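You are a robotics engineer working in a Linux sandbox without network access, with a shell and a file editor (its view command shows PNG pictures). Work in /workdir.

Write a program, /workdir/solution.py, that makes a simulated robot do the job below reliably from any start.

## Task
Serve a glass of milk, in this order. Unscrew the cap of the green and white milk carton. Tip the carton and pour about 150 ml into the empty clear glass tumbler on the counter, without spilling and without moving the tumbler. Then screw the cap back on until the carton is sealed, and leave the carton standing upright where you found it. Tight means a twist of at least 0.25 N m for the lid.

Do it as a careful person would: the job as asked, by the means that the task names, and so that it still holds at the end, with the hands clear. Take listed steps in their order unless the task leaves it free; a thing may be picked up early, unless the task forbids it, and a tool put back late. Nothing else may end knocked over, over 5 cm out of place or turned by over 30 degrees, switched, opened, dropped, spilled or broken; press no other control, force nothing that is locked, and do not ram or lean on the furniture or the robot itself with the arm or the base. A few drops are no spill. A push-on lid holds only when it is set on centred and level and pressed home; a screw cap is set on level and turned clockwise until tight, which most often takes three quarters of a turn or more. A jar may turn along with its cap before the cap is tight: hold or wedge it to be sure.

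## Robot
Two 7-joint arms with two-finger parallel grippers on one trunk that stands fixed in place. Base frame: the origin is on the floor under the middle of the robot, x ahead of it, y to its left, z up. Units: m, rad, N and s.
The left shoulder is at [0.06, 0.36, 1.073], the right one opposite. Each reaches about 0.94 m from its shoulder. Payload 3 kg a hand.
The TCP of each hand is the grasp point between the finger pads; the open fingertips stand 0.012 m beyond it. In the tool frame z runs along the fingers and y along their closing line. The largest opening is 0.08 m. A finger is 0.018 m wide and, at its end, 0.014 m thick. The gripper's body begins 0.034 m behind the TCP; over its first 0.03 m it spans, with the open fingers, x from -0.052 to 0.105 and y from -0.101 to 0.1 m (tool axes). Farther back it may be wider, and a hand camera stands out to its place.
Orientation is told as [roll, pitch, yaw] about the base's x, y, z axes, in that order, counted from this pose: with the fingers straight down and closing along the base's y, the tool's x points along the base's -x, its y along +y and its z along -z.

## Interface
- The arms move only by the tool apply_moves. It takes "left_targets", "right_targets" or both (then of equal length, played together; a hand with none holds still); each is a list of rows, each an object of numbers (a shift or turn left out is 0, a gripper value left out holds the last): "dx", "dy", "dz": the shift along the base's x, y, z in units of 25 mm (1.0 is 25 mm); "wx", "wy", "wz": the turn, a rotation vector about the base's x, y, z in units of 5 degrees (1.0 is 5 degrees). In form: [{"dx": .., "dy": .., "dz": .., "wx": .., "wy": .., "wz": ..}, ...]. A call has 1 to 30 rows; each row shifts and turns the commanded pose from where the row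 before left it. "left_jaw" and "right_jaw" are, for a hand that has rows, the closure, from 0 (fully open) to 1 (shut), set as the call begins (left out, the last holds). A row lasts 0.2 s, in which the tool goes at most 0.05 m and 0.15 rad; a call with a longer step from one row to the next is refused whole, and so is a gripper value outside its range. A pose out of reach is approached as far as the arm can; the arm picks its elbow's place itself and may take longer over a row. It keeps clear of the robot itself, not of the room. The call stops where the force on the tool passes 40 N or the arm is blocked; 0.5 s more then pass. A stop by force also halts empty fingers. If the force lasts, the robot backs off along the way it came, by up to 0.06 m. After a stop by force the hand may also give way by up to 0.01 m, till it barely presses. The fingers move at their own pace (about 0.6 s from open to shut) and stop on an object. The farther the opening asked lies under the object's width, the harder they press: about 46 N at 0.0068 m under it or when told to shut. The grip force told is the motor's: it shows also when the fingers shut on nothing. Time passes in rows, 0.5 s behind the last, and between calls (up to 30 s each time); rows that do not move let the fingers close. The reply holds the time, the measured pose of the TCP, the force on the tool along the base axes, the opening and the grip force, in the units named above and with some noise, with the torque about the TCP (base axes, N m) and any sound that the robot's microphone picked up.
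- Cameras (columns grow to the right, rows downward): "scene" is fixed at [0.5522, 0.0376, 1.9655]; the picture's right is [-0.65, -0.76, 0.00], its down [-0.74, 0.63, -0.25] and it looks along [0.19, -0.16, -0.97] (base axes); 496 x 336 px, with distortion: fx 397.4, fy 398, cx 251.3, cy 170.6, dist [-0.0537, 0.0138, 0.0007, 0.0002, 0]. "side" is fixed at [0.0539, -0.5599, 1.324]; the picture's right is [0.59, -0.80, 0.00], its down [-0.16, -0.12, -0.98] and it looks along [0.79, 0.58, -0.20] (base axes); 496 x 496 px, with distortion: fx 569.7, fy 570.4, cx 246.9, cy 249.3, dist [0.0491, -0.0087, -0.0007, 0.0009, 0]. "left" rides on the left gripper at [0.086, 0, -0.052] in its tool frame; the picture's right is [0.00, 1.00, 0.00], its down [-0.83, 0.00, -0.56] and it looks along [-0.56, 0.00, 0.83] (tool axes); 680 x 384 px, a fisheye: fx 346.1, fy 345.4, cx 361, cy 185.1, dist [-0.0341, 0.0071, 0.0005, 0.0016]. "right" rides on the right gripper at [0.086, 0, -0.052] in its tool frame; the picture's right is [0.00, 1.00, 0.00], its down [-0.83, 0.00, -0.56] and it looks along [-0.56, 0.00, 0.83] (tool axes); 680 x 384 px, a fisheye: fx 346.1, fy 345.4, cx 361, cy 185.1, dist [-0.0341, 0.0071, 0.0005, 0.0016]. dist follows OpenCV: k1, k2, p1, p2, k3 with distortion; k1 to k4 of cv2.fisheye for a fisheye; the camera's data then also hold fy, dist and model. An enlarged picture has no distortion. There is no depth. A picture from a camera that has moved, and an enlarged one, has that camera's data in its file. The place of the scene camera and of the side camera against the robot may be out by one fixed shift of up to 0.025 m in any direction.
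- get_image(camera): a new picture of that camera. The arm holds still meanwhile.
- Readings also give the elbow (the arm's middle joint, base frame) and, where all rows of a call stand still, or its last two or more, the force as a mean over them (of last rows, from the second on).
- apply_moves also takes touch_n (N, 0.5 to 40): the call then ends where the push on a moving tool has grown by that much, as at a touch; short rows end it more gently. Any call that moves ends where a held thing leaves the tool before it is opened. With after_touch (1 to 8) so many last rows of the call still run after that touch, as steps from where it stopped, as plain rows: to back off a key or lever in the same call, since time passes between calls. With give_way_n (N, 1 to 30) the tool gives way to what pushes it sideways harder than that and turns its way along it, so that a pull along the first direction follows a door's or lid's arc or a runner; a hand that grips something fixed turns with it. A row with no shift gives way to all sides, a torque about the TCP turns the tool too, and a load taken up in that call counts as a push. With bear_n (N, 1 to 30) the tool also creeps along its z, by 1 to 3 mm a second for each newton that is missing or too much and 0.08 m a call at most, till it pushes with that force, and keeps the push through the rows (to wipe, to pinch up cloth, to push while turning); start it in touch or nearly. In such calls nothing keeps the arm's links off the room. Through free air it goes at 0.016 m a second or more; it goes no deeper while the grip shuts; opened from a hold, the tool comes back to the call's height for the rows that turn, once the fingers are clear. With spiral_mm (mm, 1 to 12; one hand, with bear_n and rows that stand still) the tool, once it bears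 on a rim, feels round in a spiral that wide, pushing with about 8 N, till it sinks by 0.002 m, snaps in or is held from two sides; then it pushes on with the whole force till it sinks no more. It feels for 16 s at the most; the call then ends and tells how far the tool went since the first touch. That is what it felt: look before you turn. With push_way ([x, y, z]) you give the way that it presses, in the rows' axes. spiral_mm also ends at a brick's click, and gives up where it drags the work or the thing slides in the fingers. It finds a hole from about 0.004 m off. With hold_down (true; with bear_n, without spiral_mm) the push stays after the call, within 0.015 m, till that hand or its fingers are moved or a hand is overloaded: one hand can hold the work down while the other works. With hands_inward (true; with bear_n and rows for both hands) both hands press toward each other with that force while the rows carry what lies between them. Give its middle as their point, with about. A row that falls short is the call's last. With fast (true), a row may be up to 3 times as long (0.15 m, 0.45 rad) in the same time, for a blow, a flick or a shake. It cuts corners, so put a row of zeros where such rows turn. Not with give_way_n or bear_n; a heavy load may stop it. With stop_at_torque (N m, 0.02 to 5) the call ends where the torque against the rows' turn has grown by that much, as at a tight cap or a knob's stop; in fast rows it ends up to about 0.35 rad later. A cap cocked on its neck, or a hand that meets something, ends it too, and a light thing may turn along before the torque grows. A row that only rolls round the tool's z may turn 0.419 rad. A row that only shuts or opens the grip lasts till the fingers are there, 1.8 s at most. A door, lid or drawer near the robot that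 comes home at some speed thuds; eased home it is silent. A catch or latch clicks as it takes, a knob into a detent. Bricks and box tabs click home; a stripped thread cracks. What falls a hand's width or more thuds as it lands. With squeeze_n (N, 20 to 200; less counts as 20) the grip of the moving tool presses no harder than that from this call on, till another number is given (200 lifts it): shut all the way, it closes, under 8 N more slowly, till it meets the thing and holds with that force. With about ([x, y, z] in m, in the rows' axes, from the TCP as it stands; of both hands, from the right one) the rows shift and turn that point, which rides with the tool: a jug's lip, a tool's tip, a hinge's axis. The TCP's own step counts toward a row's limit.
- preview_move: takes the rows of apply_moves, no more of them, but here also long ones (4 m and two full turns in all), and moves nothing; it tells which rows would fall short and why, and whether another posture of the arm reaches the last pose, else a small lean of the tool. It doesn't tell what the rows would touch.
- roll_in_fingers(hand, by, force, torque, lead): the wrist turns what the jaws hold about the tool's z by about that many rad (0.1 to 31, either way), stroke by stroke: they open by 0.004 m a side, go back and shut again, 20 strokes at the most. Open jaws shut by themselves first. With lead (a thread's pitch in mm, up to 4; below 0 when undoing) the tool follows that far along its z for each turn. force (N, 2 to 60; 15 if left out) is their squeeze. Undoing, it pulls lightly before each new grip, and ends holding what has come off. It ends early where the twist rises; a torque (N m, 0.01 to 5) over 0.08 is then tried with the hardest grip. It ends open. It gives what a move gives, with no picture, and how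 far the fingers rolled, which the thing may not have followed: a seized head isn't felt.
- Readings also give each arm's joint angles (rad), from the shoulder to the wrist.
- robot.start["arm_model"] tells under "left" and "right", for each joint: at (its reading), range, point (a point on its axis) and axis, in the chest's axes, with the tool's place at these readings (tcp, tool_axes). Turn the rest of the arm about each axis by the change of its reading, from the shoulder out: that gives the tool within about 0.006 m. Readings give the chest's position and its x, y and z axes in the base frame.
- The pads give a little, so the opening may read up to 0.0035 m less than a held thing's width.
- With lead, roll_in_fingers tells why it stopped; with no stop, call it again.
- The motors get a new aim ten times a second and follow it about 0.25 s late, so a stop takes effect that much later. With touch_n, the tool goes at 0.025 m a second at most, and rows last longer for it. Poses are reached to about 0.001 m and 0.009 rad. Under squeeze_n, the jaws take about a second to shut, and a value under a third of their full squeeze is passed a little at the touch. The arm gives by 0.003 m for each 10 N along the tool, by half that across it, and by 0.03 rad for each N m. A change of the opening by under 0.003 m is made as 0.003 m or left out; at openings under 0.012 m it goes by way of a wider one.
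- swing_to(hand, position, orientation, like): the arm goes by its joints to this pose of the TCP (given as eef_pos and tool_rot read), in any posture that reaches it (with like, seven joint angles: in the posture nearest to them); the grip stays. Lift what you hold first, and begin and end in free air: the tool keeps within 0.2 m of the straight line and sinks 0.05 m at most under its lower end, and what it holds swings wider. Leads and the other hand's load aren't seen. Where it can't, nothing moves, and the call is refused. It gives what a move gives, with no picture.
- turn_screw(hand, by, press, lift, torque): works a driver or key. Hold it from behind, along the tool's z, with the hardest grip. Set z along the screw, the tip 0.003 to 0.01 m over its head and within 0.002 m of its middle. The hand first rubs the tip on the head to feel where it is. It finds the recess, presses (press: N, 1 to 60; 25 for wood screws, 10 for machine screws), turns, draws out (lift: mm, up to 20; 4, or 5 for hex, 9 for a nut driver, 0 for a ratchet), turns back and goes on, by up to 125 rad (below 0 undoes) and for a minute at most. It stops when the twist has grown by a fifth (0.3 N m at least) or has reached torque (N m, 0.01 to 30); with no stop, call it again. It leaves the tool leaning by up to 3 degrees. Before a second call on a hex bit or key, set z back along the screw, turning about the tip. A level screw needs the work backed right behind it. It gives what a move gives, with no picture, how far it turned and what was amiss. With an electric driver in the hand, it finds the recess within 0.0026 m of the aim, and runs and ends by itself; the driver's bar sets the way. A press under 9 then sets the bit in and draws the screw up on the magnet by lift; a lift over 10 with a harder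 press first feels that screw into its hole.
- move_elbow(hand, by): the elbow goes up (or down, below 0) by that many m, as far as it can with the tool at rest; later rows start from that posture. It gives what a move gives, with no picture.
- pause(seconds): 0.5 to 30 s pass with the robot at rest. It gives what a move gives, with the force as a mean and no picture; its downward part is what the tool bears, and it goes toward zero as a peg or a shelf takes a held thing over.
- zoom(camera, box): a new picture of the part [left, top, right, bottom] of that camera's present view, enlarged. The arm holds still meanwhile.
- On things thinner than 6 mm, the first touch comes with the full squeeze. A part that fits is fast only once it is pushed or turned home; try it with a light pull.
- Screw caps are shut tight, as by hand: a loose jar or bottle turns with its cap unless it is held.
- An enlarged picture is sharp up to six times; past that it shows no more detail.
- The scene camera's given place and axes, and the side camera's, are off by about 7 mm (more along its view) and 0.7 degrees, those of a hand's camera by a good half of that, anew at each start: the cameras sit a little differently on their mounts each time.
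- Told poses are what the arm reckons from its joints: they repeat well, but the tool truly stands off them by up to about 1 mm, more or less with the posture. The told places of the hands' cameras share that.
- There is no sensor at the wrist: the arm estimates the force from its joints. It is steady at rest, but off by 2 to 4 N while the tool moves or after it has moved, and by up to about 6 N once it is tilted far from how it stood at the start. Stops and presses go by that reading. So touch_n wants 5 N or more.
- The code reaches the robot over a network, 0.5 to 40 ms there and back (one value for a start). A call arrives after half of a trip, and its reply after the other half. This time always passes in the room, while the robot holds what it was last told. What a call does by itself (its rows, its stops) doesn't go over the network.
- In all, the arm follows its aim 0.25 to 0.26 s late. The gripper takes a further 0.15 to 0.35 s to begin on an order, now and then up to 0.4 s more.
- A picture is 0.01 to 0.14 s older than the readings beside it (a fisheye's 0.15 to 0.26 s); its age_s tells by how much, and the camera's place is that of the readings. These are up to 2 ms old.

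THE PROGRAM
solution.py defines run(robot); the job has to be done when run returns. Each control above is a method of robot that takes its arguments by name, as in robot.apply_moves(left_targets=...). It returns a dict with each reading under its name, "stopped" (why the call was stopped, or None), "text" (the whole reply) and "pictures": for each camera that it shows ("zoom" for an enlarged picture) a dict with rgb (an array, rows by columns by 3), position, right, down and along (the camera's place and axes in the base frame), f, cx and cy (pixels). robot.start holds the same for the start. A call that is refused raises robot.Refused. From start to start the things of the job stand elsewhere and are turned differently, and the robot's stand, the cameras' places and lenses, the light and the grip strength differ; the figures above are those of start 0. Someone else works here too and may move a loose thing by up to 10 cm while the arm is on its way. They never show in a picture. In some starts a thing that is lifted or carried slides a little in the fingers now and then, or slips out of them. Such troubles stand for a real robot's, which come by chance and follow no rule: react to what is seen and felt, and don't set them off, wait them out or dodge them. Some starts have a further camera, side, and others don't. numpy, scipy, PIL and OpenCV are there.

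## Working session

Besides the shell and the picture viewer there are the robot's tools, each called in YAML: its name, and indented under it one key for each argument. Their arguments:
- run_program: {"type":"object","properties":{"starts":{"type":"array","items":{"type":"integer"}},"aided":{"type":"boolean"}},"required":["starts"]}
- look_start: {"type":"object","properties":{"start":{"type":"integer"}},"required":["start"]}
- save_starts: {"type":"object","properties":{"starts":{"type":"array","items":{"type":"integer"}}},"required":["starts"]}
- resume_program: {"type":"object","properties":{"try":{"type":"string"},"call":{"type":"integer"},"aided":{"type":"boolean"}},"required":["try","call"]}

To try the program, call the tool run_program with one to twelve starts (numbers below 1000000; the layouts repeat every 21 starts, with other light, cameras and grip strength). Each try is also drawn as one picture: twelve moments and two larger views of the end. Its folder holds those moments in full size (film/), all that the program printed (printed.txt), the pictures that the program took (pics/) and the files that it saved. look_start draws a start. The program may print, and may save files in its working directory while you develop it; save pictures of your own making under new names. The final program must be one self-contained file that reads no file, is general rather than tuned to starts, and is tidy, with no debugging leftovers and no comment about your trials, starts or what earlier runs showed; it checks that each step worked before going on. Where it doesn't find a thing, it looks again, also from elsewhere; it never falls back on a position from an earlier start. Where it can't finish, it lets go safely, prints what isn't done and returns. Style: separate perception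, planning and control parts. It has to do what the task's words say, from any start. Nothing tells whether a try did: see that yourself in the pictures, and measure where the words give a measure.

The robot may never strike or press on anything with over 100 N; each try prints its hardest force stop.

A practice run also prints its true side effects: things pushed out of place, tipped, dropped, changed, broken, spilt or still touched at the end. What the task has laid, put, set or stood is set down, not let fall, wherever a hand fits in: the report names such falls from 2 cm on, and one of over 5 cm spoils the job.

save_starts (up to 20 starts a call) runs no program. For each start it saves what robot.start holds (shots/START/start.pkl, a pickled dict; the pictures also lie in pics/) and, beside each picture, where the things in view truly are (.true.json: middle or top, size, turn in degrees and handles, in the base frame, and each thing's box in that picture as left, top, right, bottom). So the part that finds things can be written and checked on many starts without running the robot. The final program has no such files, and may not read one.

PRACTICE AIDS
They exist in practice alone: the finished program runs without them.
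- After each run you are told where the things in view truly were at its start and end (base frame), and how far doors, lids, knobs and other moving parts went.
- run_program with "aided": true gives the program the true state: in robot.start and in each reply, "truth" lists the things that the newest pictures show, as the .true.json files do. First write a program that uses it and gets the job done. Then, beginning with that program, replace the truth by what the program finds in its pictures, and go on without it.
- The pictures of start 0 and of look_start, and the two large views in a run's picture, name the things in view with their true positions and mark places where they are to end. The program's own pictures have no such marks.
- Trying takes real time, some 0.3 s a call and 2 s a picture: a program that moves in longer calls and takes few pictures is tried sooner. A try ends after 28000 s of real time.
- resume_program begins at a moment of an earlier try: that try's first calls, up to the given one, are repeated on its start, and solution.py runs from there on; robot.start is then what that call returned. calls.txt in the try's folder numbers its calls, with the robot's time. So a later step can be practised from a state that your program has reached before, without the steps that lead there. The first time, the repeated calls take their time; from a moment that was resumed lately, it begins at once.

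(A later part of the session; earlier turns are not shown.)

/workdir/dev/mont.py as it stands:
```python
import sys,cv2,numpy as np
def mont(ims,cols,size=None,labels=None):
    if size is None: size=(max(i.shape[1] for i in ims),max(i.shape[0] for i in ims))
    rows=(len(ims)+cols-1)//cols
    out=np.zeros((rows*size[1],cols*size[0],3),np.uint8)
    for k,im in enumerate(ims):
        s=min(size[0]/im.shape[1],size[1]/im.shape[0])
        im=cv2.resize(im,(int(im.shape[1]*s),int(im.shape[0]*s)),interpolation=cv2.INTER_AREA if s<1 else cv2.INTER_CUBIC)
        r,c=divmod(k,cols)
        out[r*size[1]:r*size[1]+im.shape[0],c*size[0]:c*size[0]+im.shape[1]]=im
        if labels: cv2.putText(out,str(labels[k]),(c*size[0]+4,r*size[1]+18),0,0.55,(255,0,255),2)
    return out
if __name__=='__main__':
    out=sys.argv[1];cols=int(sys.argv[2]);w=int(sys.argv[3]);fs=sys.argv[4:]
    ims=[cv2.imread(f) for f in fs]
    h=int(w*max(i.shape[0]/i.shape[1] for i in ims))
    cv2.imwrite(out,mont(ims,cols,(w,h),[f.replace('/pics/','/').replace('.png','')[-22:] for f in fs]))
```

```bash
cd /workdir && cat src/c_plan.py
```

```text
# ----------------------------------------------------------------------------- planning

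GRIP_HEIGHTS = (0.140, 0.153)   # the higher one passes over the glass
GRIP_SHORT = 0.005          # the TCP stays this far short of the carton's axis
CARRY_LIFT = 0.020
STAND_OFF = 0.130
FULL_TILT = np.radians(105)
HOVER = 0.050               # the helper looks at neck or cap with its TCP this far above
CAP_GRIP = 0.0135           # from the cap's rim up to the TCP that holds it

HAND_BALLS = np.array(
    [(x, y, z, 0.020) for x in (-0.012, 0.012) for y in (-0.085, -0.045, 0, 0.045, 0.085) for z in (-0.056, -0.09)]
    + [(0.086, 0, -0.054, 0.022), (0.06, 0, -0.085, 0.014)]
    + [(-0.038, y, z, 0.014) for y in (-0.01, 0.01) for z in (-0.055, -0.08)]
    + [(0, s * y, z, r) for s in (-1, 1) for y, z, r in ((0.06, -0.13, 0.03), (0.047, 0, 0.012), (0.055, -0.025, 0.014))])
CARTON_FROM_NECK = np.array(
    [(h - NECK_HEIGHT, a * CARTON_SIDE / 2, b * CARTON_SIDE / 2)
     for h in np.linspace(0, SHOULDER_HEIGHT + 0.003, 9) for a in (-1, 0, 1) for b in (-1, 0, 1) if a or b])


def angle_about(axis, u, v):
    u, v = (w - np.multiply.outer(w @ axis, axis) for w in (u, v))
    return np.arctan2(np.cross(u, v) @ axis, np.sum(u * v, -1))


def two_turns(outer, inner, start, end, branch):
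    """Angles about two axes at right angles that take start to end; nan where there are none."""
    a, b = end @ outer, start @ inner
    rest = np.sum(start * start, -1) - a ** 2 - b ** 2
    middle = (np.multiply.outer(a, outer) + np.multiply.outer(b, inner)
              + np.multiply.outer(branch * np.sqrt(np.where(rest > 0, rest, np.nan)), np.cross(outer, inner)))
    return angle_about(outer, middle, end), angle_about(inner, start, middle)


class ArmModel:
    """Kinematics of one arm, for batches of postures, with balls that wrap its links."""

    def __init__(self, model, chest):
        self.home = np.array(model["at"])
        self.low, self.high = np.array(model["range"]).T
        self.point = np.array(model["point"]) + chest
        self.axis = unit(np.array(model["axis"]))
        self.tcp = np.array(model["tcp"]) + chest
        self.axes = nearest_rotation(np.array(model["tool_axes"]).T)
        self.cross = np.cross(np.eye(3), self.axis[:, None, :])
        self.ball_link, self.ball_centre, self.ball_radius = map(np.array, zip(*self._link_balls()))

    def _link_balls(self):
        shoulder, upper, elbow, wrist = self.point[1:5]
        fore = self.axis[4] * np.sign(self.axis[4] @ (wrist - elbow))
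        hinge, tool = self.axis[5], self.axes[:, 2]
        offset = self.tcp - wrist - tool * (tool @ (self.tcp - wrist))
        return ([(2, shoulder + t * (upper - shoulder), 0.07) for t in (0.5, 1.0)]
                + [(3, elbow + t * self.axis[3], 0.07) for t in (-0.05, 0.05)]
                + [(4, wrist - t * fore, 0.062) for t in (0.31, 0.25, 0.2)]
                + [(4, wrist - t * fore + 0.08 * hinge, 0.04) for t in (0.17, 0.12, 0.07)]
                + [(4, wrist + t * hinge, 0.058) for t in (0.035, 0.075)]
                + [(5, wrist, 0.058), (5, wrist + offset / 2 - 0.02 * tool, 0.052)]
                + [(5, wrist + offset + t * tool, 0.052) for t in (-0.035, 0.0, 0.035)]
                + [(6, self.tcp - 0.13 * tool, 0.052)])

    def _turns(self, joint, angle):
        k = self.cross[joint]
        return np.eye(3) + np.sin(angle)[:, None, None] * k + (1 - np.cos(angle))[:, None, None] * (k @ k)

    def _frames(self, q):
        turned, moved, frames = np.eye(3), 0.0, []
        for joint, point in enumerate(self.point):
            own = self._turns(joint, q[:, joint] - self.home[joint])
            moved = moved + (turned @ (point - own @ point)[..., None])[..., 0]
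            turned = turned @ own
            frames.append((turned, moved))
        return (np.stack(part, 1) for part in zip(*frames))

    def balls(self, q):
        turned, moved = self._frames(q.reshape(-1, 7))
        centres = np.einsum("nkij,kj->nki", turned[:, self.ball_link], self.ball_centre) + moved[:, self.ball_link]
        return centres.reshape(q.shape[:-1] + (-1, 3))

    def freedom(self, q):
        """How far (rad) a posture is from the joint limits and from the stretched elbow."""
        return np.minimum(np.minimum(q - self.low, self.high - q).min(-1), q[..., 3] - 0.5)

    def postures(self, pose, count=60):
        """Postures that reach a pose, in closed form for a sweep of the last joint."""
        last = np.tile(np.linspace(self.low[6], self.high[6], count), 4) - self.home[6]
        wrist_branch, shoulder_branch = np.repeat([[1, 1, -1, -1], [1, -1, 1, -1]], count, axis=1)
        shoulder, elbow, wrist, axis = self.point[0], self.point[3], self.point[4], self.axis
        back = lambda m: m.transpose(0, 2, 1)
        whole = pose_axes(pose) @ self.axes.T
        six = whole @ back(self._turns(6, last))
        wrist_now = pose[:3] + whole @ (self.point[6] - self.tcp) + six @ (wrist - self.point[6])
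        u, v = wrist - elbow, shoulder - elbow
        cosine = (u @ u + v @ v - np.sum((wrist_now - shoulder) ** 2, 1)) / (2 * np.sqrt((u @ u) * (v @ v)))
        bend = angle_about(axis[3], u, v)
        t4 = bend - np.sign(bend) * np.arccos(np.where(np.abs(cosine) < 1, cosine, np.nan))
        t5, t6 = two_turns(axis[4], axis[5], np.einsum("nji,nj->ni", six, shoulder - wrist_now),
                           back(self._turns(3, t4)) @ v - u, wrist_branch)
        three = six @ back(self._turns(3, t4) @ self._turns(4, t5) @ self._turns(5, t6))
        t1, t2 = two_turns(axis[0], axis[1], axis[2], three @ axis[2], shoulder_branch)
        t3 = angle_about(axis[2], axis[3], back(self._turns(0, t1) @ self._turns(1, t2)) @ three @ axis[3])
        q = (np.column_stack([t1, t2, t3, t4, t5, t6, last]) + self.home - self.low) % (2 * np.pi) + self.low
        return q[np.all(q <= self.high, 1) & (np.abs(q[:, 0]) < 1.8)]

    def follow(self, q, poses):
        """Postures along paths with the least joint motion, as the arm itself takes them, and their freedom."""
        q = np.broadcast_to(q, (len(poses), 7)).copy()
        axes, path, freedom = pose_axes(poses), [], []
        for k in range(poses.shape[1]):
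            for _ in range(4):
                turned, moved = self._frames(q)
                tcp = turned[:, 6] @ self.tcp + moved[:, 6]
                miss = np.hstack([poses[:, k, :3] - tcp, 0.3 * turn_between(turned[:, 6] @ self.axes, axes[:, k])])
                axis = np.einsum("nkij,kj->nki", turned, self.axis)
                lever = tcp[:, None] - np.einsum("nkij,kj->nki", turned, self.point) - moved
                jac = np.concatenate([np.cross(axis, lever), 0.3 * axis], 2)
                step = (jac @ np.linalg.solve(jac.transpose(0, 2, 1) @ jac + 1e-4 * np.eye(6), miss[..., None]))[..., 0]
                q = q + np.clip(step, -0.4, 0.4)
            path.append(q)
            freedom.append(np.where(np.linalg.norm(miss, axis=1) < 0.002, self.freedom(q), -1.0))
        return np.stack(path, 1), np.min(freedom, 0)


@dataclass
class Scene:
    edge: float             # x of the counter's front
    carton: np.ndarray      # middle of its foot
    carton_yaw: float
    glass: np.ndarray       # middle of its foot
    bare: np.ndarray        # spots where the counter itself was seen


def corner_gap(a, b):
    return np.hypot(np.maximum(a, 0), np.maximum(b, 0)) + np.minimum(np.maximum(a, b), 0)


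def room_gaps(scene, points, radius, carton_stands=False):
    """Least gap of each path to the room, and to the edge of the counter's free strip."""
    x, z = points[..., 0], points[..., 2]
    gaps = [corner_gap(scene.edge - x, z - COUNTER_Z),
            corner_gap(scene.edge + APPLIANCE_DEPTH - x, z - APPLIANCE_TOP) + 0.008]
    standing = [(scene.glass, GLASS_RADIUS, GLASS_HEIGHT)] + carton_stands * [(scene.carton, 0.05, CAP_TOP)]
    for foot, width, height in standing:
        gaps.append(corner_gap(np.hypot(x - foot[0], points[..., 1] - foot[1]) - width, z - foot[2] - height))
    least = lambda gap: (gap - radius).reshape(len(points), -1).min(1)
    return least(np.min(gaps, 0)), least(corner_gap(scene.edge + FREE_DEPTH - x, z - APPLIANCE_TOP))


def body_balls(arm, q, poses):
    centres = np.concatenate([arm.balls(q), in_base(poses, HAND_BALLS[:, :3])], -2)
    return centres, np.concatenate([arm.ball_radius, HAND_BALLS[:, 3]])


def gap_between(centres, radius, other_centres, other_radius):
    """Least gap of each path's balls to one fixed set of balls."""
    a, b = centres.reshape(len(centres), -1, 3), other_centres.reshape(-1, 3)
    apart = np.sqrt(np.maximum(np.sum(a * a, -1)[..., None] + np.sum(b * b, -1) - 2 * a @ b.T, 0))
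    return (np.min(apart - np.resize(other_radius, len(b)), -1) - np.resize(radius, a.shape[1])).min(1)


def path_cost(freedom, gap, strip_gap, wanted_gap=0.025):
    """Zero for a roomy path; 10 or more for one that cannot be taken."""
    return (3 * (np.maximum(0.5 - freedom, 0) / 0.5) ** 2 + 2 * (np.maximum(wanted_gap - gap, 0) / wanted_gap) ** 2
            + 20 * np.maximum(0.02 - strip_gap, 0) + 10 * (freedom < 0.05) + 10 * (gap < 0.004))


def rate_path(arm, scene, q, poses, neck=None, wanted_gap=0.025):
    path, freedom = arm.follow(q, poses)
    gap, strip = room_gaps(scene, *body_balls(arm, path, poses))
    if neck is not None:
        gap, strip = np.minimum((gap, strip), room_gaps(scene, in_base(poses, neck + CARTON_FROM_NECK), 0.0))
    return path, path_cost(freedom, gap, strip, wanted_gap)


def travel(waypoints):
    legs = np.diff(waypoints, axis=-2)
    return (np.linalg.norm(legs[..., :3], axis=-1) + 0.15 * np.abs(legs[..., 3:]).sum(-1)).sum(-1)


def level_pose(position, yaw, tilt=0.0):
    """Fingers level and along yaw, the camera above them; tilt rolls the hand to its right."""
    return np.array([*position, yaw, np.pi / 2, np.pi + tilt])


def grasp_pose(carton, yaw, neck):
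    """The grasp that puts the carton's neck at that place in the tool frame."""
    return level_pose(carton + (NECK_HEIGHT - neck[0]) * UP - neck[2] * heading(yaw), yaw)


def eye_pose(target, yaw, elevation, distance):
    """The pose whose camera looks at target from that distance and elevation, facing along yaw."""
    pose = np.array([0, 0, 0, yaw, np.pi / 2 - elevation - EYE_LEAN, 0])
    eye = target + distance * (np.sin(elevation) * UP - np.cos(elevation) * heading(yaw))
    return shifted(pose, eye - pose_axes(pose) @ EYE_IN_TOOL)


def rest_pose(hand):
    return np.array([0.42, 0.42 * SIDE[hand], 1.32, -0.3 * SIDE[hand], 0, 0])


def down_pose(position, yaw):
    return np.array([*position, yaw, 0.0, 0.0])


def survey_poses(hand):
    """Three slanting and two steep views of the counter, all above anything that stands on it."""
    poses = []
    for x, y, z, *angles in ((0.47, 0.25, 1.33, -25, 20, 0), (0.58, 0.28, 1.31, -55, 8, 0), (0.54, 0.06, 1.30, 15, 15, 0),
                             (0.70, 0.00, 1.36, -15, 55, 180), (0.72, 0.26, 1.36, 0, 52, 180)):
        pose = np.array([0, 0, 0, *np.radians(angles) * [SIDE[hand], 1, SIDE[hand]]])
        poses.append(shifted(pose, [x, SIDE[hand] * y, z] - pose_axes(pose) @ EYE_IN_TOOL))
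    return poses


def tilt_holding(volume):
    """The tilt at which the carton holds just that many ml."""
    tilts, inner = np.radians(np.arange(100, 20, -0.25)), CARTON_SIDE - 0.002
    along = NECK_HEIGHT - np.linspace(0, SHOULDER_HEIGHT, 200)
    depth = np.clip(inner / 2 - NECK_RADIUS + along / np.tan(tilts)[:, None], 0, inner)
    return np.interp(volume, 1e6 * inner * SHOULDER_HEIGHT * depth.mean(1), tilts)


def pour_pose(hand, glass, yaw, tilt, neck):
    """The holder's pose at one tilt: the lip over the glass, as low as hand and carton allow."""
    side, cos, sin = SIDE[hand], np.cos(tilt), np.sin(tilt)
    pose = level_pose(np.zeros(3), yaw, side * tilt)
    short = 0.013 + 0.075 * max(0.0, 1 - tilt / np.radians(55))
    lip = pose_axes(pose) @ (neck + [0, side * NECK_RADIUS, 0])
    flank = CARTON_SIDE / 2 - NECK_RADIUS
    height = max(NECK_HEIGHT * cos + flank * sin + 0.02,
                 (neck[0] + 0.032) * cos + (0.104 - NECK_RADIUS) * sin + 0.014,
                 GLASS_HEIGHT + 0.014 + (flank + (GLASS_RADIUS - 0.013) * max(cos, 0)) / max(sin, 0.8))
    return shifted(pose, glass + height * UP - short * heading(yaw - side * np.pi / 2) - lip)


def parking_places(scene, helper):
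    """Places for the cap along the counter's front, where its pattern was seen to be bare."""
    places = np.array([[scene.edge + 0.05, SIDE[helper] * y, COUNTER_Z] for y in np.arange(0.0, 0.41, 0.04)])
    bare = np.linalg.norm(places[:, None] - scene.bare, axis=2).min(1) < 0.05
    return places[bare & (np.linalg.norm(places - scene.carton, axis=1) > 0.09)]


@dataclass
class Pouring:
    yaw: float
    approach: np.ndarray    # holder: from the work pose to the side of the glass
    watch: np.ndarray       # helper: from its rest pose to the pose that it watches from
    cost: float


@dataclass
class Plan:
    holder: str
    helper: str
    neck: np.ndarray        # top of the carton's neck in the holder's tool frame
    ready_posture: np.ndarray
    reach: np.ndarray       # holder: ready, stand-off, grasp
    carry: np.ndarray       # holder: lifted, two corners, work pose
    cap_yaw: float
    cost: float


class Planner:
    """Picks the hands and their paths by playing candidates through the arm models."""

    def __init__(self, start):
        chest = np.array(start["chest position"])
        self.arms = {hand: ArmModel(start["arm_model"][hand], chest) for hand in HANDS}
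        self.rest = {hand: arm.follow(arm.home, between([[*arm.tcp, 0, 0, 0], rest_pose(hand)], 8)[None])[0][0, -1]
                     for hand, arm in self.arms.items()}

    def plan(self, scene, like=None):
        """The best plan, or None; like is an earlier plan whose hands and face of the carton are to be kept."""
        best = None
        roles = [(like.holder, like.helper)] if like else (HANDS, HANDS[::-1])
        ahead = like.reach[0, 3] if like else 0.0
        yaws = ahead + wrapped(scene.carton_yaw - ahead, np.pi / 2) + np.pi / 2 * np.array([0] if like else [0, -1, 1])
        for height, (holder, helper), yaw in itertools.product(GRIP_HEIGHTS, roles, yaws):
            neck = np.array([NECK_HEIGHT - height, 0.0, GRIP_SHORT])
            extra = 0.6 * (height > GRIP_HEIGHTS[0])
            if abs(yaw) > np.radians(80) or (best and best.cost < extra + 0.5):
                continue
            for cost, ready, reach, carry, q in self._holds(holder, scene, yaw, neck):
                cap_yaw, cap_cost = self._capping(helper, carry[-1], q, neck)
                plan, bound = Plan(holder, helper, neck, ready, reach, carry, cap_yaw, cost + extra + cap_cost), best.cost if best else 10
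                if plan.cost < bound:
                    plan.cost += self.cap_route(plan, scene, parking_places(scene, helper), q)[1]
                if plan.cost < bound:
                    plan.cost += self.pouring(holder, scene, carry[-1], q, neck).cost
                if plan.cost < bound:
                    best = plan
        return best

    def _holds(self, hand, scene, yaw, neck):
        """The few best ways to take the carton along yaw and bring it to where the helper reaches."""
        arm, grasp = self.arms[hand], grasp_pose(scene.carton, yaw, neck)
        q = arm.postures(grasp)
        q = q[arm.freedom(q) > 0.05]
        if not len(q):
            return []
        q = q[np.argsort(-arm.freedom(q))][:24:3]
        stand_off = shifted(grasp, -STAND_OFF * heading(yaw))
        ready = shifted(stand_off, 0.16 * UP - 0.03 * heading(yaw))
        ready[0] = min(ready[0], scene.edge - 0.06)
        reach = np.array([ready, stand_off, grasp])
        poses = np.vstack([grasp, between(reach[::-1], 4)])
        backward, cost = rate_path(arm, scene, q, np.broadcast_to(poses, (len(q),) + poses.shape))
        keep = [k for k in np.argsort(cost)[:3] if cost[k] < 10]
        if not keep:
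            return []
        carries = np.concatenate([self._carries(grasp, level_pose([0.58, SIDE[hand] * y, grasp[2] + CARRY_LIFT], yaw + swing))
                                  for y, swing in itertools.product((0.06, -0.02, -0.10), (-0.5, 0.0, 0.5))])
        which, route = np.repeat(keep, len(carries)), np.tile(carries, (len(keep), 1, 1))
        path, carry_cost = rate_path(arm, scene, q[which], between(route, 3), neck, CARRY_LIFT)
        total = cost[which] + carry_cost + 0.5 * travel(route) + 4 * (route[:, 0, 2] - grasp[2] - CARRY_LIFT)
        holds, seen = [], set()
        for k in np.argsort(total):
            work = (round(route[k, -1, 1], 2), which[k])
            if total[k] < 10 and work not in seen and len(holds) < 5:
                seen.add(work)
                holds.append((total[k], backward[which[k], -1], reach, route[k], path[k, -1]))
        return holds

    @staticmethod
    def _carries(grasp, work):
        """Ways from just over the grasp to the work pose: straight, round the glass, or over it."""
        routes = []
        for lift, dodge in [(0.0, dodge) for dodge in (0.0, -0.05, 0.05, -0.10, 0.10)] + [(GLASS_HEIGHT, 0.0)]:
            lifted = shifted(grasp, (CARRY_LIFT + lift) * UP)
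            front = np.array([work[0], lifted[1] + dodge, lifted[2], *(lifted[3:] + work[3:]) / 2])
            routes.append([lifted, shifted(lifted, [-0.02, dodge, 0]), front, work])
        return np.array(routes)

    def way_home(self, hand, scene, grasp, pose, q, neck):
        """The holder's waypoints from a pose to just over the grasp."""
        routes = self._carries(grasp, pose)[:, ::-1]
        routes = np.concatenate([routes, routes[:1, [0, 0, 0, 3]]])
        cost = rate_path(self.arms[hand], scene, q, between(routes, 4), neck, CARRY_LIFT)[1]
        return routes[np.argmin(cost + 0.5 * travel(routes) + 4 * routes[:, -1, 2]), 1:]

    def _capping(self, helper, work, holder_q, neck):
        arm, holder = self.arms[helper], self.arms[HANDS[helper == "left"]]
        neck = in_base(work, neck)[0]
        line = neck - arm.point[0]
        yaws = np.arctan2(line[1], line[0]) - SIDE[helper] * np.array([0.0, 0.4, 0.8])
        routes = np.array([[rest_pose(helper), down_pose(neck + 0.08 * UP, yaw), down_pose(neck, yaw)] for yaw in yaws])
        poses = between(routes, 4)
        path, freedom = arm.follow(self.rest[helper], poses)
        apart = gap_between(*body_balls(arm, path, poses), holder.balls(holder_q), holder.ball_radius)
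        cost = path_cost(freedom, apart, 1.0, 0.04)
        return yaws[cost.argmin()], cost.min()

    def cap_route(self, plan, scene, places, holder_q):
        """The helper's way from beside the held carton to the best of these places, low over the counter; and its cost."""
        arm, side, work = self.arms[plan.helper], SIDE[plan.helper], plan.carry[-1]
        high, low = in_base(work, plan.neck)[0, 2] + HOVER, COUNTER_Z + CAP_GRIP + CARRY_LIFT
        routes = np.array([[rest_pose(plan.helper), *(down_pose(point, yaw) for point in
                                                      ([0.58, y, high], [0.60, y, low], [*place[:2], low]))]
                           for place in places for y in (0.33 * side, 0.44 * side) for yaw in side * np.radians([0, -45, 45])])
        poses = between(routes, 5)
        path, cost = rate_path(arm, scene, self.rest[plan.helper], poses, wanted_gap=CARRY_LIFT)
        helper = body_balls(arm, path, poses)
        apart = np.minimum(gap_between(*helper, *body_balls(self.arms[plan.holder], holder_q, work)),
                           gap_between(*helper, in_base(work, plan.neck + CARTON_FROM_NECK), 0.005))
        cost = cost + path_cost(1.0, apart, 1.0, 0.04) + 0.5 * travel(routes[:, 1:])
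        return routes[cost.argmin(), 1:], cost.min()

    def pouring(self, hand, scene, work, q, neck):
        """The best way to pour from the work pose, and the helper's way to watch it."""
        arm = self.arms[hand]
        yaws = np.radians(np.arange(-60, 61, 10))
        routes = []
        for yaw in yaws:
            tilting = [pour_pose(hand, scene.glass, yaw, tilt, neck) for tilt in np.linspace(0, FULL_TILT, 8)]
            routes.append([work, [work[0], *tilting[0][1:]], *tilting])
        routes = np.array(routes)
        poses = np.concatenate([between(routes[:, :3], 4), routes[:, 3:]], 1)
        path, cost = rate_path(arm, scene, q, poses, neck, 0.012)
        cost = cost + 0.5 * travel(routes[:, :3])
        best = Pouring(0.0, routes[0, :3], routes[0, :3], np.inf)
        for k in np.argsort(cost)[:3]:
            if cost[k] < min(best.cost, 10):
                watch, watch_cost = self._watching(HANDS[hand == "left"], scene, arm, path[k], poses[k], neck)
                if cost[k] + watch_cost < best.cost:
                    best = Pouring(yaws[k], routes[k, :3], watch, cost[k] + watch_cost)
        return best

    def _watching(self, helper, scene, holder, holder_path, holder_poses, neck):
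        arm, target = self.arms[helper], scene.glass + 0.07 * UP
        views = np.array([eye_pose(target, -SIDE[helper] * np.radians(yaw), np.radians(21), distance)
                          for yaw in (35, 50, 65, 80, 95, 110) for distance in (0.25, 0.31)])
        routes = np.array([[rest_pose(helper), shifted(view, 0.12 * UP - 0.05 * heading(view[3])), view] for view in views])
        poses = between(routes, 4)
        path, cost = rate_path(arm, scene, self.rest[helper], poses, wanted_gap=0.04)
        centres, radius = body_balls(holder, holder_path, holder_poses)
        load = in_base(holder_poses, neck + CARTON_FROM_NECK[-8:])
        watching = body_balls(arm, path[:, -1], views)
        apart = np.minimum(gap_between(*watching, centres, radius), gap_between(*watching, load, 0.012))
        eyes = in_base(views, EYE_IN_TOOL)[:, 0]
        marks = circle(scene.glass + 0.05 * UP, 0.025, 6)
        sight = eyes[:, None, None] + np.linspace(0.1, 0.9, 12)[:, None, None] * (marks - eyes[:, None])[:, None]
        hidden = np.maximum(0.01 - gap_between(sight, 0.0, centres[-4:], radius), 0)
        cost = (cost + path_cost(1.0, apart - 0.015, 1.0, 0.03) + 150 * hidden
                + 3 * (np.linalg.norm(eyes - target, axis=1) - 0.25))
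        return routes[cost.argmin()], cost.min()
```

```bash
cd /workdir && cat dev/log.py dev/lib.py dev/e3.py dev/t7.py dev/t8.py
```

```text
# ---- development only
import pickle, time
np.set_printoptions(precision=4, suppress=True, linewidth=220)
class Spy:
    def __init__(s, robot): s._r = robot; s.start = robot.start; s.Refused = robot.Refused; s.n = 0; s.rec = []; s.truth = {}; s.tag = ""; s._note("start", {}, robot.start)
    def _note(s, name, kw, rep):
        for t in rep.get("truth") or []: s.truth[t["name"]] = t
        pics = {c: dict(p, rgb=cv2.imencode(".png", np.ascontiguousarray(p["rgb"]))[1]) for c, p in (rep.get("pictures") or {}).items()}
        s.rec.append(dict(n=s.n, name=name, tag=s.tag, kw=kw, rep={k: v for k, v in rep.items() if k != "pictures"}, pics=pics))
    def __getattr__(s, name):
        def call(**kw):
            s.n += 1
            try: rep = getattr(s._r, name)(**kw)
            except s.Refused as e: print(s.n, "REFUSED", name, e); raise
            s._note(name, kw, rep)
            if rep.get("stopped"): print(f"#{s.n} t={rep.get('clock')} {name} STOP: {rep['stopped']}")
            for l in rep["text"].split("\n"):
                if not l.startswith(("left", "right", "chest", "clock", "stopped")) and name not in ("get_image", "zoom"): print(f"#{s.n} {name} text: {l[:200]}")
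            return rep
        return call
_run = run
_out = open("log.txt", "w"); _print = print
def print(*a): _print(*a, file=_out, flush=True)
def run(robot):
    spy = Spy(robot)
    try: _run(spy)
    finally:
        pickle.dump(spy.rec, open("rec.pkl", "wb")); _print("#end")
import glob,pickle,json,time,sys,os
for f in sorted(glob.glob('/workdir/src/[a-d]_*.py')): exec(compile(open(f).read(),f,'exec'))
from mont import mont
np.set_printoptions(precision=3,suppress=True,linewidth=200)
def load(s):
    d = pickle.load(open(f"/workdir/shots/{s}/start.pkl", "rb")); th = {}
    for f in glob.glob(f"/workdir/shots/{s}/pics/*.true.json"):
        for t in json.load(open(f))["things"]: th[t["name"]] = t
    return d, th
EDGE={0:.75,1:.70,2:.70,3:.75,4:.65,5:.70,6:.75,7:.70,8:.65,9:.70,10:.70,11:.70,12:.70,13:.65,14:.75,15:.65,16:.65,17:.65,18:.70,19:.70,20:.70}
def true_scene(s):
    d,th=load(s); c=th['milk carton']; g=th['tumbler']
    return d,Scene(EDGE[s%21],np.array([*c['centre'][:2],.9]),np.radians(c['yaw']),np.array([*g['centre'][:2],.9]),level_grid((.6,-.5),(1,.5),.9,.04).reshape(-1,3))
def rec(name):
    R=pickle.load(open(f'/workdir/runs/{name}/rec.pkl','rb'))
    for r in R:
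        for p in r['pics'].values(): p['rgb']=cv2.imdecode(p['rgb'],1)
    return R
def pics(R,tag): return [(r,next(iter(r['pics'].values()))) for r in R if r['name'] in('get_image','zoom') and r['tag'].startswith(tag)]
def bgr(p): return np.ascontiguousarray(np.clip(p['rgb'] if isinstance(p,dict) else p,0,255).astype(np.uint8)[...,::-1])
def save(ims,cols,size=None,labels=None,f='a'): cv2.imwrite(f'/workdir/v/{f}.png',mont(ims,cols,size,labels))

RUNS=['006_start1','006_start2']+[f'007_start{s}' for s in (0,3,4,5,6,7,9,12,14,17,19,21)]
def survey(R): return [(r['kw']['camera'],p) for r,p in pics(R,'survey')]
def truth(R,upto=None):
    T={}
    for r in R[:upto]:
        for t in r['rep'].get('truth') or []: T[t['name']]=t
    return T
def first_truth(R): return truth(R[:22][::-1])
def cal(n,R):
    m,own,spots=pickle.load(open('/workdir/dev/cal.pkl','rb'))[n]
    return m,[View(p,o) for (h,p),o in zip(survey(R),own)],spots
def mviews(R,m,tag): return [(r,View(p,m[r['kw']['camera']])) for r,p in pics(R,tag)]
def draw(view,pts,col=(255,0,255),im=None,k=1):
    if im is None: im=cv2.resize(bgr(view.rgb),None,fx=k,fy=k,interpolation=cv2.INTER_CUBIC)
    for u,v in (view.project(np.reshape(pts,(-1,3)))+.5)*k-.5:
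        if 0<=u<im.shape[1]-1 and 0<=v<im.shape[0]-1: im[int(round(v)),int(round(u))]=col
    return im
def crop(im,view,p,half,k=1):
    u,v=((view.project(np.array(p))+.5)*k).astype(int); h=half*k
    return cv2.copyMakeBorder(im,2000,2000,2000,2000,0)[v+2000-h:v+2000+h,u+2000-h:u+2000+h]
class Hands:
    def __init__(self, robot):
        self.robot, self.state = robot, dict(robot.start)
        self.aim = {hand: np.array([*self.state[hand + "_eef_pos"], 0, 0, 0], float) for hand in HANDS}
    def call(self, name, **arguments):
        reply = getattr(self.robot, name)(**arguments)
        self.state.update(reply)
        return reply
    def read(self, hand, what): return np.array(self.state[f"{hand}_{what}"], float)
    def axes(self, hand): return Rotation.from_euler("xyz", self.read(hand, "tool_rot")).as_matrix() @ FINGERS_DOWN
    def go(self, hand, waypoints, speed=0.15, spin=0.5, **options):
        for goal in np.atleast_2d(waypoints):
            start = self.aim[hand]
            here, axes = self.read(hand, "eef_pos"), self.axes(hand)
            lag = turn_between(pose_axes(start), axes)
            seconds = max(np.linalg.norm(goal[:3] - here) / speed, (np.linalg.norm((goal - start)[3:]) + np.linalg.norm(lag)) / spin)
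            count = int(np.ceil(seconds / 0.2)) + 2
            pace = np.minimum(np.minimum(np.arange(count) + 1, count - np.arange(count)), 3)
            share = np.concatenate([[0], np.cumsum(pace) / pace.sum()])[:, None]
            places = here + share * (goal[:3] - here)
            frames = turn((1 - share) * lag) @ pose_axes(start + share * (goal - start))
            steps = np.hstack([np.diff(places, axis=0) / 0.025, np.degrees(turn_between(frames[:-1], frames[1:])) / 5])
            rows = [dict(zip(("dx", "dy", "dz", "wx", "wy", "wz"), map(float, step))) for step in steps]
            self.aim[hand] = np.array(goal, float)
            for k in range(0, count, 30):
                reply = self.call("apply_moves", **{hand + "_targets": rows[k:k + 30]}, **options)
                if reply["stopped"]: return reply["stopped"]
            e = self.read(hand, "eef_pos") - goal[:3]
            if np.linalg.norm(e) > 0.003: print("miss", hand, e, goal, self.read(hand, "joint angles"))
    def jaw(self, hand, closure, **options):
        self.call("apply_moves", **{hand + "_targets": [{}], hand + "_jaw": closure}, **options)
    def swing(self, hand, pose, posture):
        with warnings.catch_warnings():
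            warnings.simplefilter("ignore")
            angles = Rotation.from_matrix(pose_axes(pose) @ FINGERS_DOWN).as_euler("xyz")
        self.call("swing_to", hand=hand, position=pose[:3].tolist(), orientation=angles.tolist(), like=posture.tolist())
        self.aim[hand] = pose.copy()
    def roll(self, hand, **arguments):
        before = self.read(hand, "joint angles")[6]
        reply = self.call("roll_in_fingers", hand=hand, **arguments)
        guess = self.aim[hand][3] + SIDE[hand] * (self.read(hand, "joint angles")[6] - before)
        self.aim[hand] = np.array([*self.read(hand, "eef_pos"), guess + wrapped(self.read(hand, "tool_rot")[2] - guess), 0, 0])
        return reply
    def look(self, camera, tag=""):
        self.robot.tag = tag
        return self.call("get_image", camera=camera)["pictures"][camera]

def survey_poses(hand):
    poses = []
    for x, y, z, yaw, pitch in ((0.47, 0.25, 1.33, -25, 20), (0.60, 0.30, 1.31, -60, 10), (0.56, 0.08, 1.33, 20, 3), (0.50, 0.05, 1.25, 10, 30)):
        pose = np.array([0, 0, 0, SIDE[hand] * np.radians(yaw), np.radians(pitch), 0])
        poses.append(shifted(pose, [x, SIDE[hand] * y, z] - pose_axes(pose) @ EYE_IN_TOOL))
    return poses

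def crude_level(view, empty, glass):
    v = np.arctan2(*(view.position - glass)[1::-1]); h = np.arange(0.012, 0.09, 0.001)
    pts = glass + 0.035 * heading(v + np.linspace(-0.7, 0.7, 15)) + h[:, None, None] * UP
    ring = glass + 0.065 * heading(v + np.linspace(-1.2, 1.2, 40))[None]
    a, b = view.sample(pts).min(2), empty.sample(pts).min(2)
    gain = np.median(empty.sample(ring).mean(2) / view.sample(ring).mean(2))
    prof = np.median(a * gain, 1); base = np.median(b, 1)
    if prof[1] < base[1] + 25: return 0.0
    step = prof[:-3] - prof[3:]
    k = np.argmax(step > max(8, 0.06 * prof[1]))
    return h[k] + 0.002

def run(robot):
    H = Hands(robot); P = Planner(robot.start); T = robot.truth
    def tr(n): return np.array(T[n]["centre"])
    def say(tag, hand):
        print(f"{tag}: t={H.state['clock']} F", H.read(hand, "contact_force"), "w", H.read(hand, "width"), "carton", tr("milk carton"), T["milk carton"]["yaw"], T["milk carton"]["tilt"], "lid", tr("lid") if "lid" in T else None, T.get("lid", {}).get("tilt"), "glass", tr("tumbler")[:2])
    def scene():
        edge = T["microwave power dial"]["centre"][0] - 0.2 if "microwave power dial" in T else 0.7
        return Scene(edge, np.array([*tr("milk carton")[:2], 0.9]), np.radians(T["milk carton"]["yaw"]), np.array([*tr("tumbler")[:2], 0.9]))
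    say("start", "left")
    for hand in HANDS: H.go(hand, rest_pose(hand))
    for hand in HANDS:
        for pose in survey_poses(hand): H.go(hand, pose); H.look(hand, "survey")
        H.go(hand, rest_pose(hand))
    say("surveyed", "left")
    for attempt in range(3):
        sc = scene(); plan = P.plan(sc)
        if plan is None: print("no plan", sc); return
        A, B = plan.holder, plan.helper; print("plan", A, plan.cost, np.degrees(plan.reach[0, 3]), sc.edge)
        H.swing(A, plan.reach[0], plan.ready_posture); H.look(A, "ready"); say("ready", A)
        ok = True
        for pose in (plan.reach[1], 0.5 * plan.reach[1] + 0.5 * plan.reach[2]):
            H.go(A, pose); H.look(A, "standoff"); say("standoff", A)
            if np.linalg.norm(scene().carton - sc.carton) > 0.003: ok = False; print("CARTON MOVED"); break
        if ok: break
        H.go(A, plan.reach[1::-1]); H.swing(A, rest_pose(A), P.rest[A])
    H.go(A, plan.reach[2], speed=0.05); H.jaw(A, 1.0); H.look(A, "held"); say("gripped", A)
    for pose in plan.carry:
        stop = H.go(A, pose, speed=0.08); H.look(A, "held"); say("carry", A)
        if stop: H.look("scene"); say("stopped", A); return
    work = plan.carry[-1]
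    cap = in_base(work, plan.neck)[0]
    for up in (0.08, 0.04):
        H.go(B, [*(cap + up * UP), plan.cap_yaw, 0, 0]); H.look(B, "cap"); say("cap", B)
    cap = tr("lid") + 0.008 * UP
    H.go(B, [*cap, plan.cap_yaw, 0, 0], speed=0.04); H.look(B, "cap")
    for k in range(3):
        rep = H.roll(B, by=-9.0, force=40, lead=-3); print(rep["text"].split("\n")[-3:])
        if "come off" in rep["text"]: break
    off = H.aim[B].copy(); H.look(B, "off"); say("off", B)
    H.go(B, shifted(off, 0.035 * UP), speed=0.04); H.look(B, "neck"); say("lifted", B)
    above = np.array([*(off[:3] + 0.035 * UP), plan.cap_yaw, 0, 0])
    H.go(B, above); H.look(B, "neck")
    H.go(B, shifted(above, 0.04 * UP)); H.go(B, rest_pose(B))
    sc = scene(); sc.edge = sc.edge
    po = P.pouring(A, sc, work, H.read(A, "joint angles"), plan.neck); print("pouring", np.degrees(po.yaw), po.cost)
    H.go(B, po.watch[1]); H.look(B, "glass"); H.go(B, po.watch[2]); H.look(B, "glass"); say("watch", B)
    H.go(A, po.approach[1:], speed=0.08); H.look(B, "glass"); say("beside", A)
    for deg in (18, 36, 50): H.go(A, pour_pose(A, sc.glass, po.yaw, np.radians(deg), plan.neck), spin=0.3)
    empty = View(H.look(B, "empty")); say("tilted", A)
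    deg, level = 50.0, 0.0
    while False and level < 0.046:
        deg += 1.0 if level > 0 or deg > 70 else 2.0
        H.go(A, pour_pose(A, sc.glass, po.yaw, np.radians(deg), plan.neck))
        level = crude_level(View(H.look(B, f"pour {deg}")), empty, sc.glass)
        if level > 0: print(H.state["clock"], deg, round(level, 4), H.read(A, "contact_force")[2])
    for d in (36, 18, 0): H.go(A, pour_pose(A, sc.glass, po.yaw, np.radians(d), plan.neck), spin=0.3)
    print("final", crude_level(View(H.look(B, "poured")), empty, sc.glass)); say("poured", A)
    H.go(A, po.approach[1::-1], speed=0.08); H.look(B, "poured")
    H.go(B, po.watch[1::-1]); H.go(B, shifted(above, 0.04 * UP)); H.go(B, above); H.look(B, "neck"); say("back", B); say("back", A)
    H.go(B, shifted(off, 0.035 * UP)); H.look(B, "neck")
    H.go(B, shifted(off, 0.003 * UP), speed=0.04); H.look(B, "seat"); say("seat", B)
    H.call("apply_moves", **{B + "_targets": [{}] * 6}, bear_n=5); H.aim[B][:3] = H.read(B, "eef_pos"); H.look(B, "seat"); say("borne", B); print(H.aim[B][:3] - off[:3])
    for k in range(3):
        rep = H.roll(B, by=9.0, force=25, lead=3, torque=0.45); print(rep["text"].split("\n")[-3:])
        H.look(B, "tight"); say("rolled", B)
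        if "twist" in rep["text"] or "tight" in rep["text"]: break
    H.go(B, shifted(H.aim[B], 0.04 * UP), speed=0.05); H.jaw(B, 0.0); H.go(B, above); H.look(B, "cap"); say("capped", B)
    H.go(B, shifted(above, 0.04 * UP)); H.go(B, rest_pose(B))
    H.go(A, plan.carry[::-1], speed=0.08); H.look(A, "held"); say("over", A)
    H.go(A, shifted(plan.reach[2], -0.004 * UP), speed=0.02, touch_n=6); say("down", A); print(H.read(A, "eef_pos") - plan.reach[2, :3])
    H.jaw(A, 0.0); H.go(A, plan.reach[1::-1], speed=0.08); H.look(A, "end"); say("end", A)
from lib import *
def show(name,a,b):
    R=pickle.load(open(f'/workdir/runs/{name}/rec.pkl','rb'))
    for r in R[a:b]:
        p=r['rep']
        if r['name']=='get_image':
            print('   ',r['n'],[(t['name'],t['centre'],t['yaw'],t['tilt']) for t in p.get('truth',[]) if t['name'] in('lid','milk carton')]); continue
        print(r['n'],r['name'],p['clock'],{k:(len(v) if isinstance(v,list) else v) for k,v in r['kw'].items()},p['stopped'])
        for h in HANDS:
            if h+'_eef_pos' in p: print('      ',h,p[h+'_eef_pos'],p[h+'_tool_rot'],'F',p[h+'_contact_force'],'M',p[h+'_moment'],p[h+'_width'],p[h+'_finger_force'])
show(sys.argv[1],int(sys.argv[2]),int(sys.argv[3]))
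from lib import *
ims=[];L=[]
for n in sys.argv[1].split(','):
  R=rec(n)
  for tag in sys.argv[2:]:
    for r,p in pics(R,tag): ims.append(bgr(p)[84:,180:540]); L.append(f"{tag} {r['n']}")
save(ims,5,(380,316),L)
```

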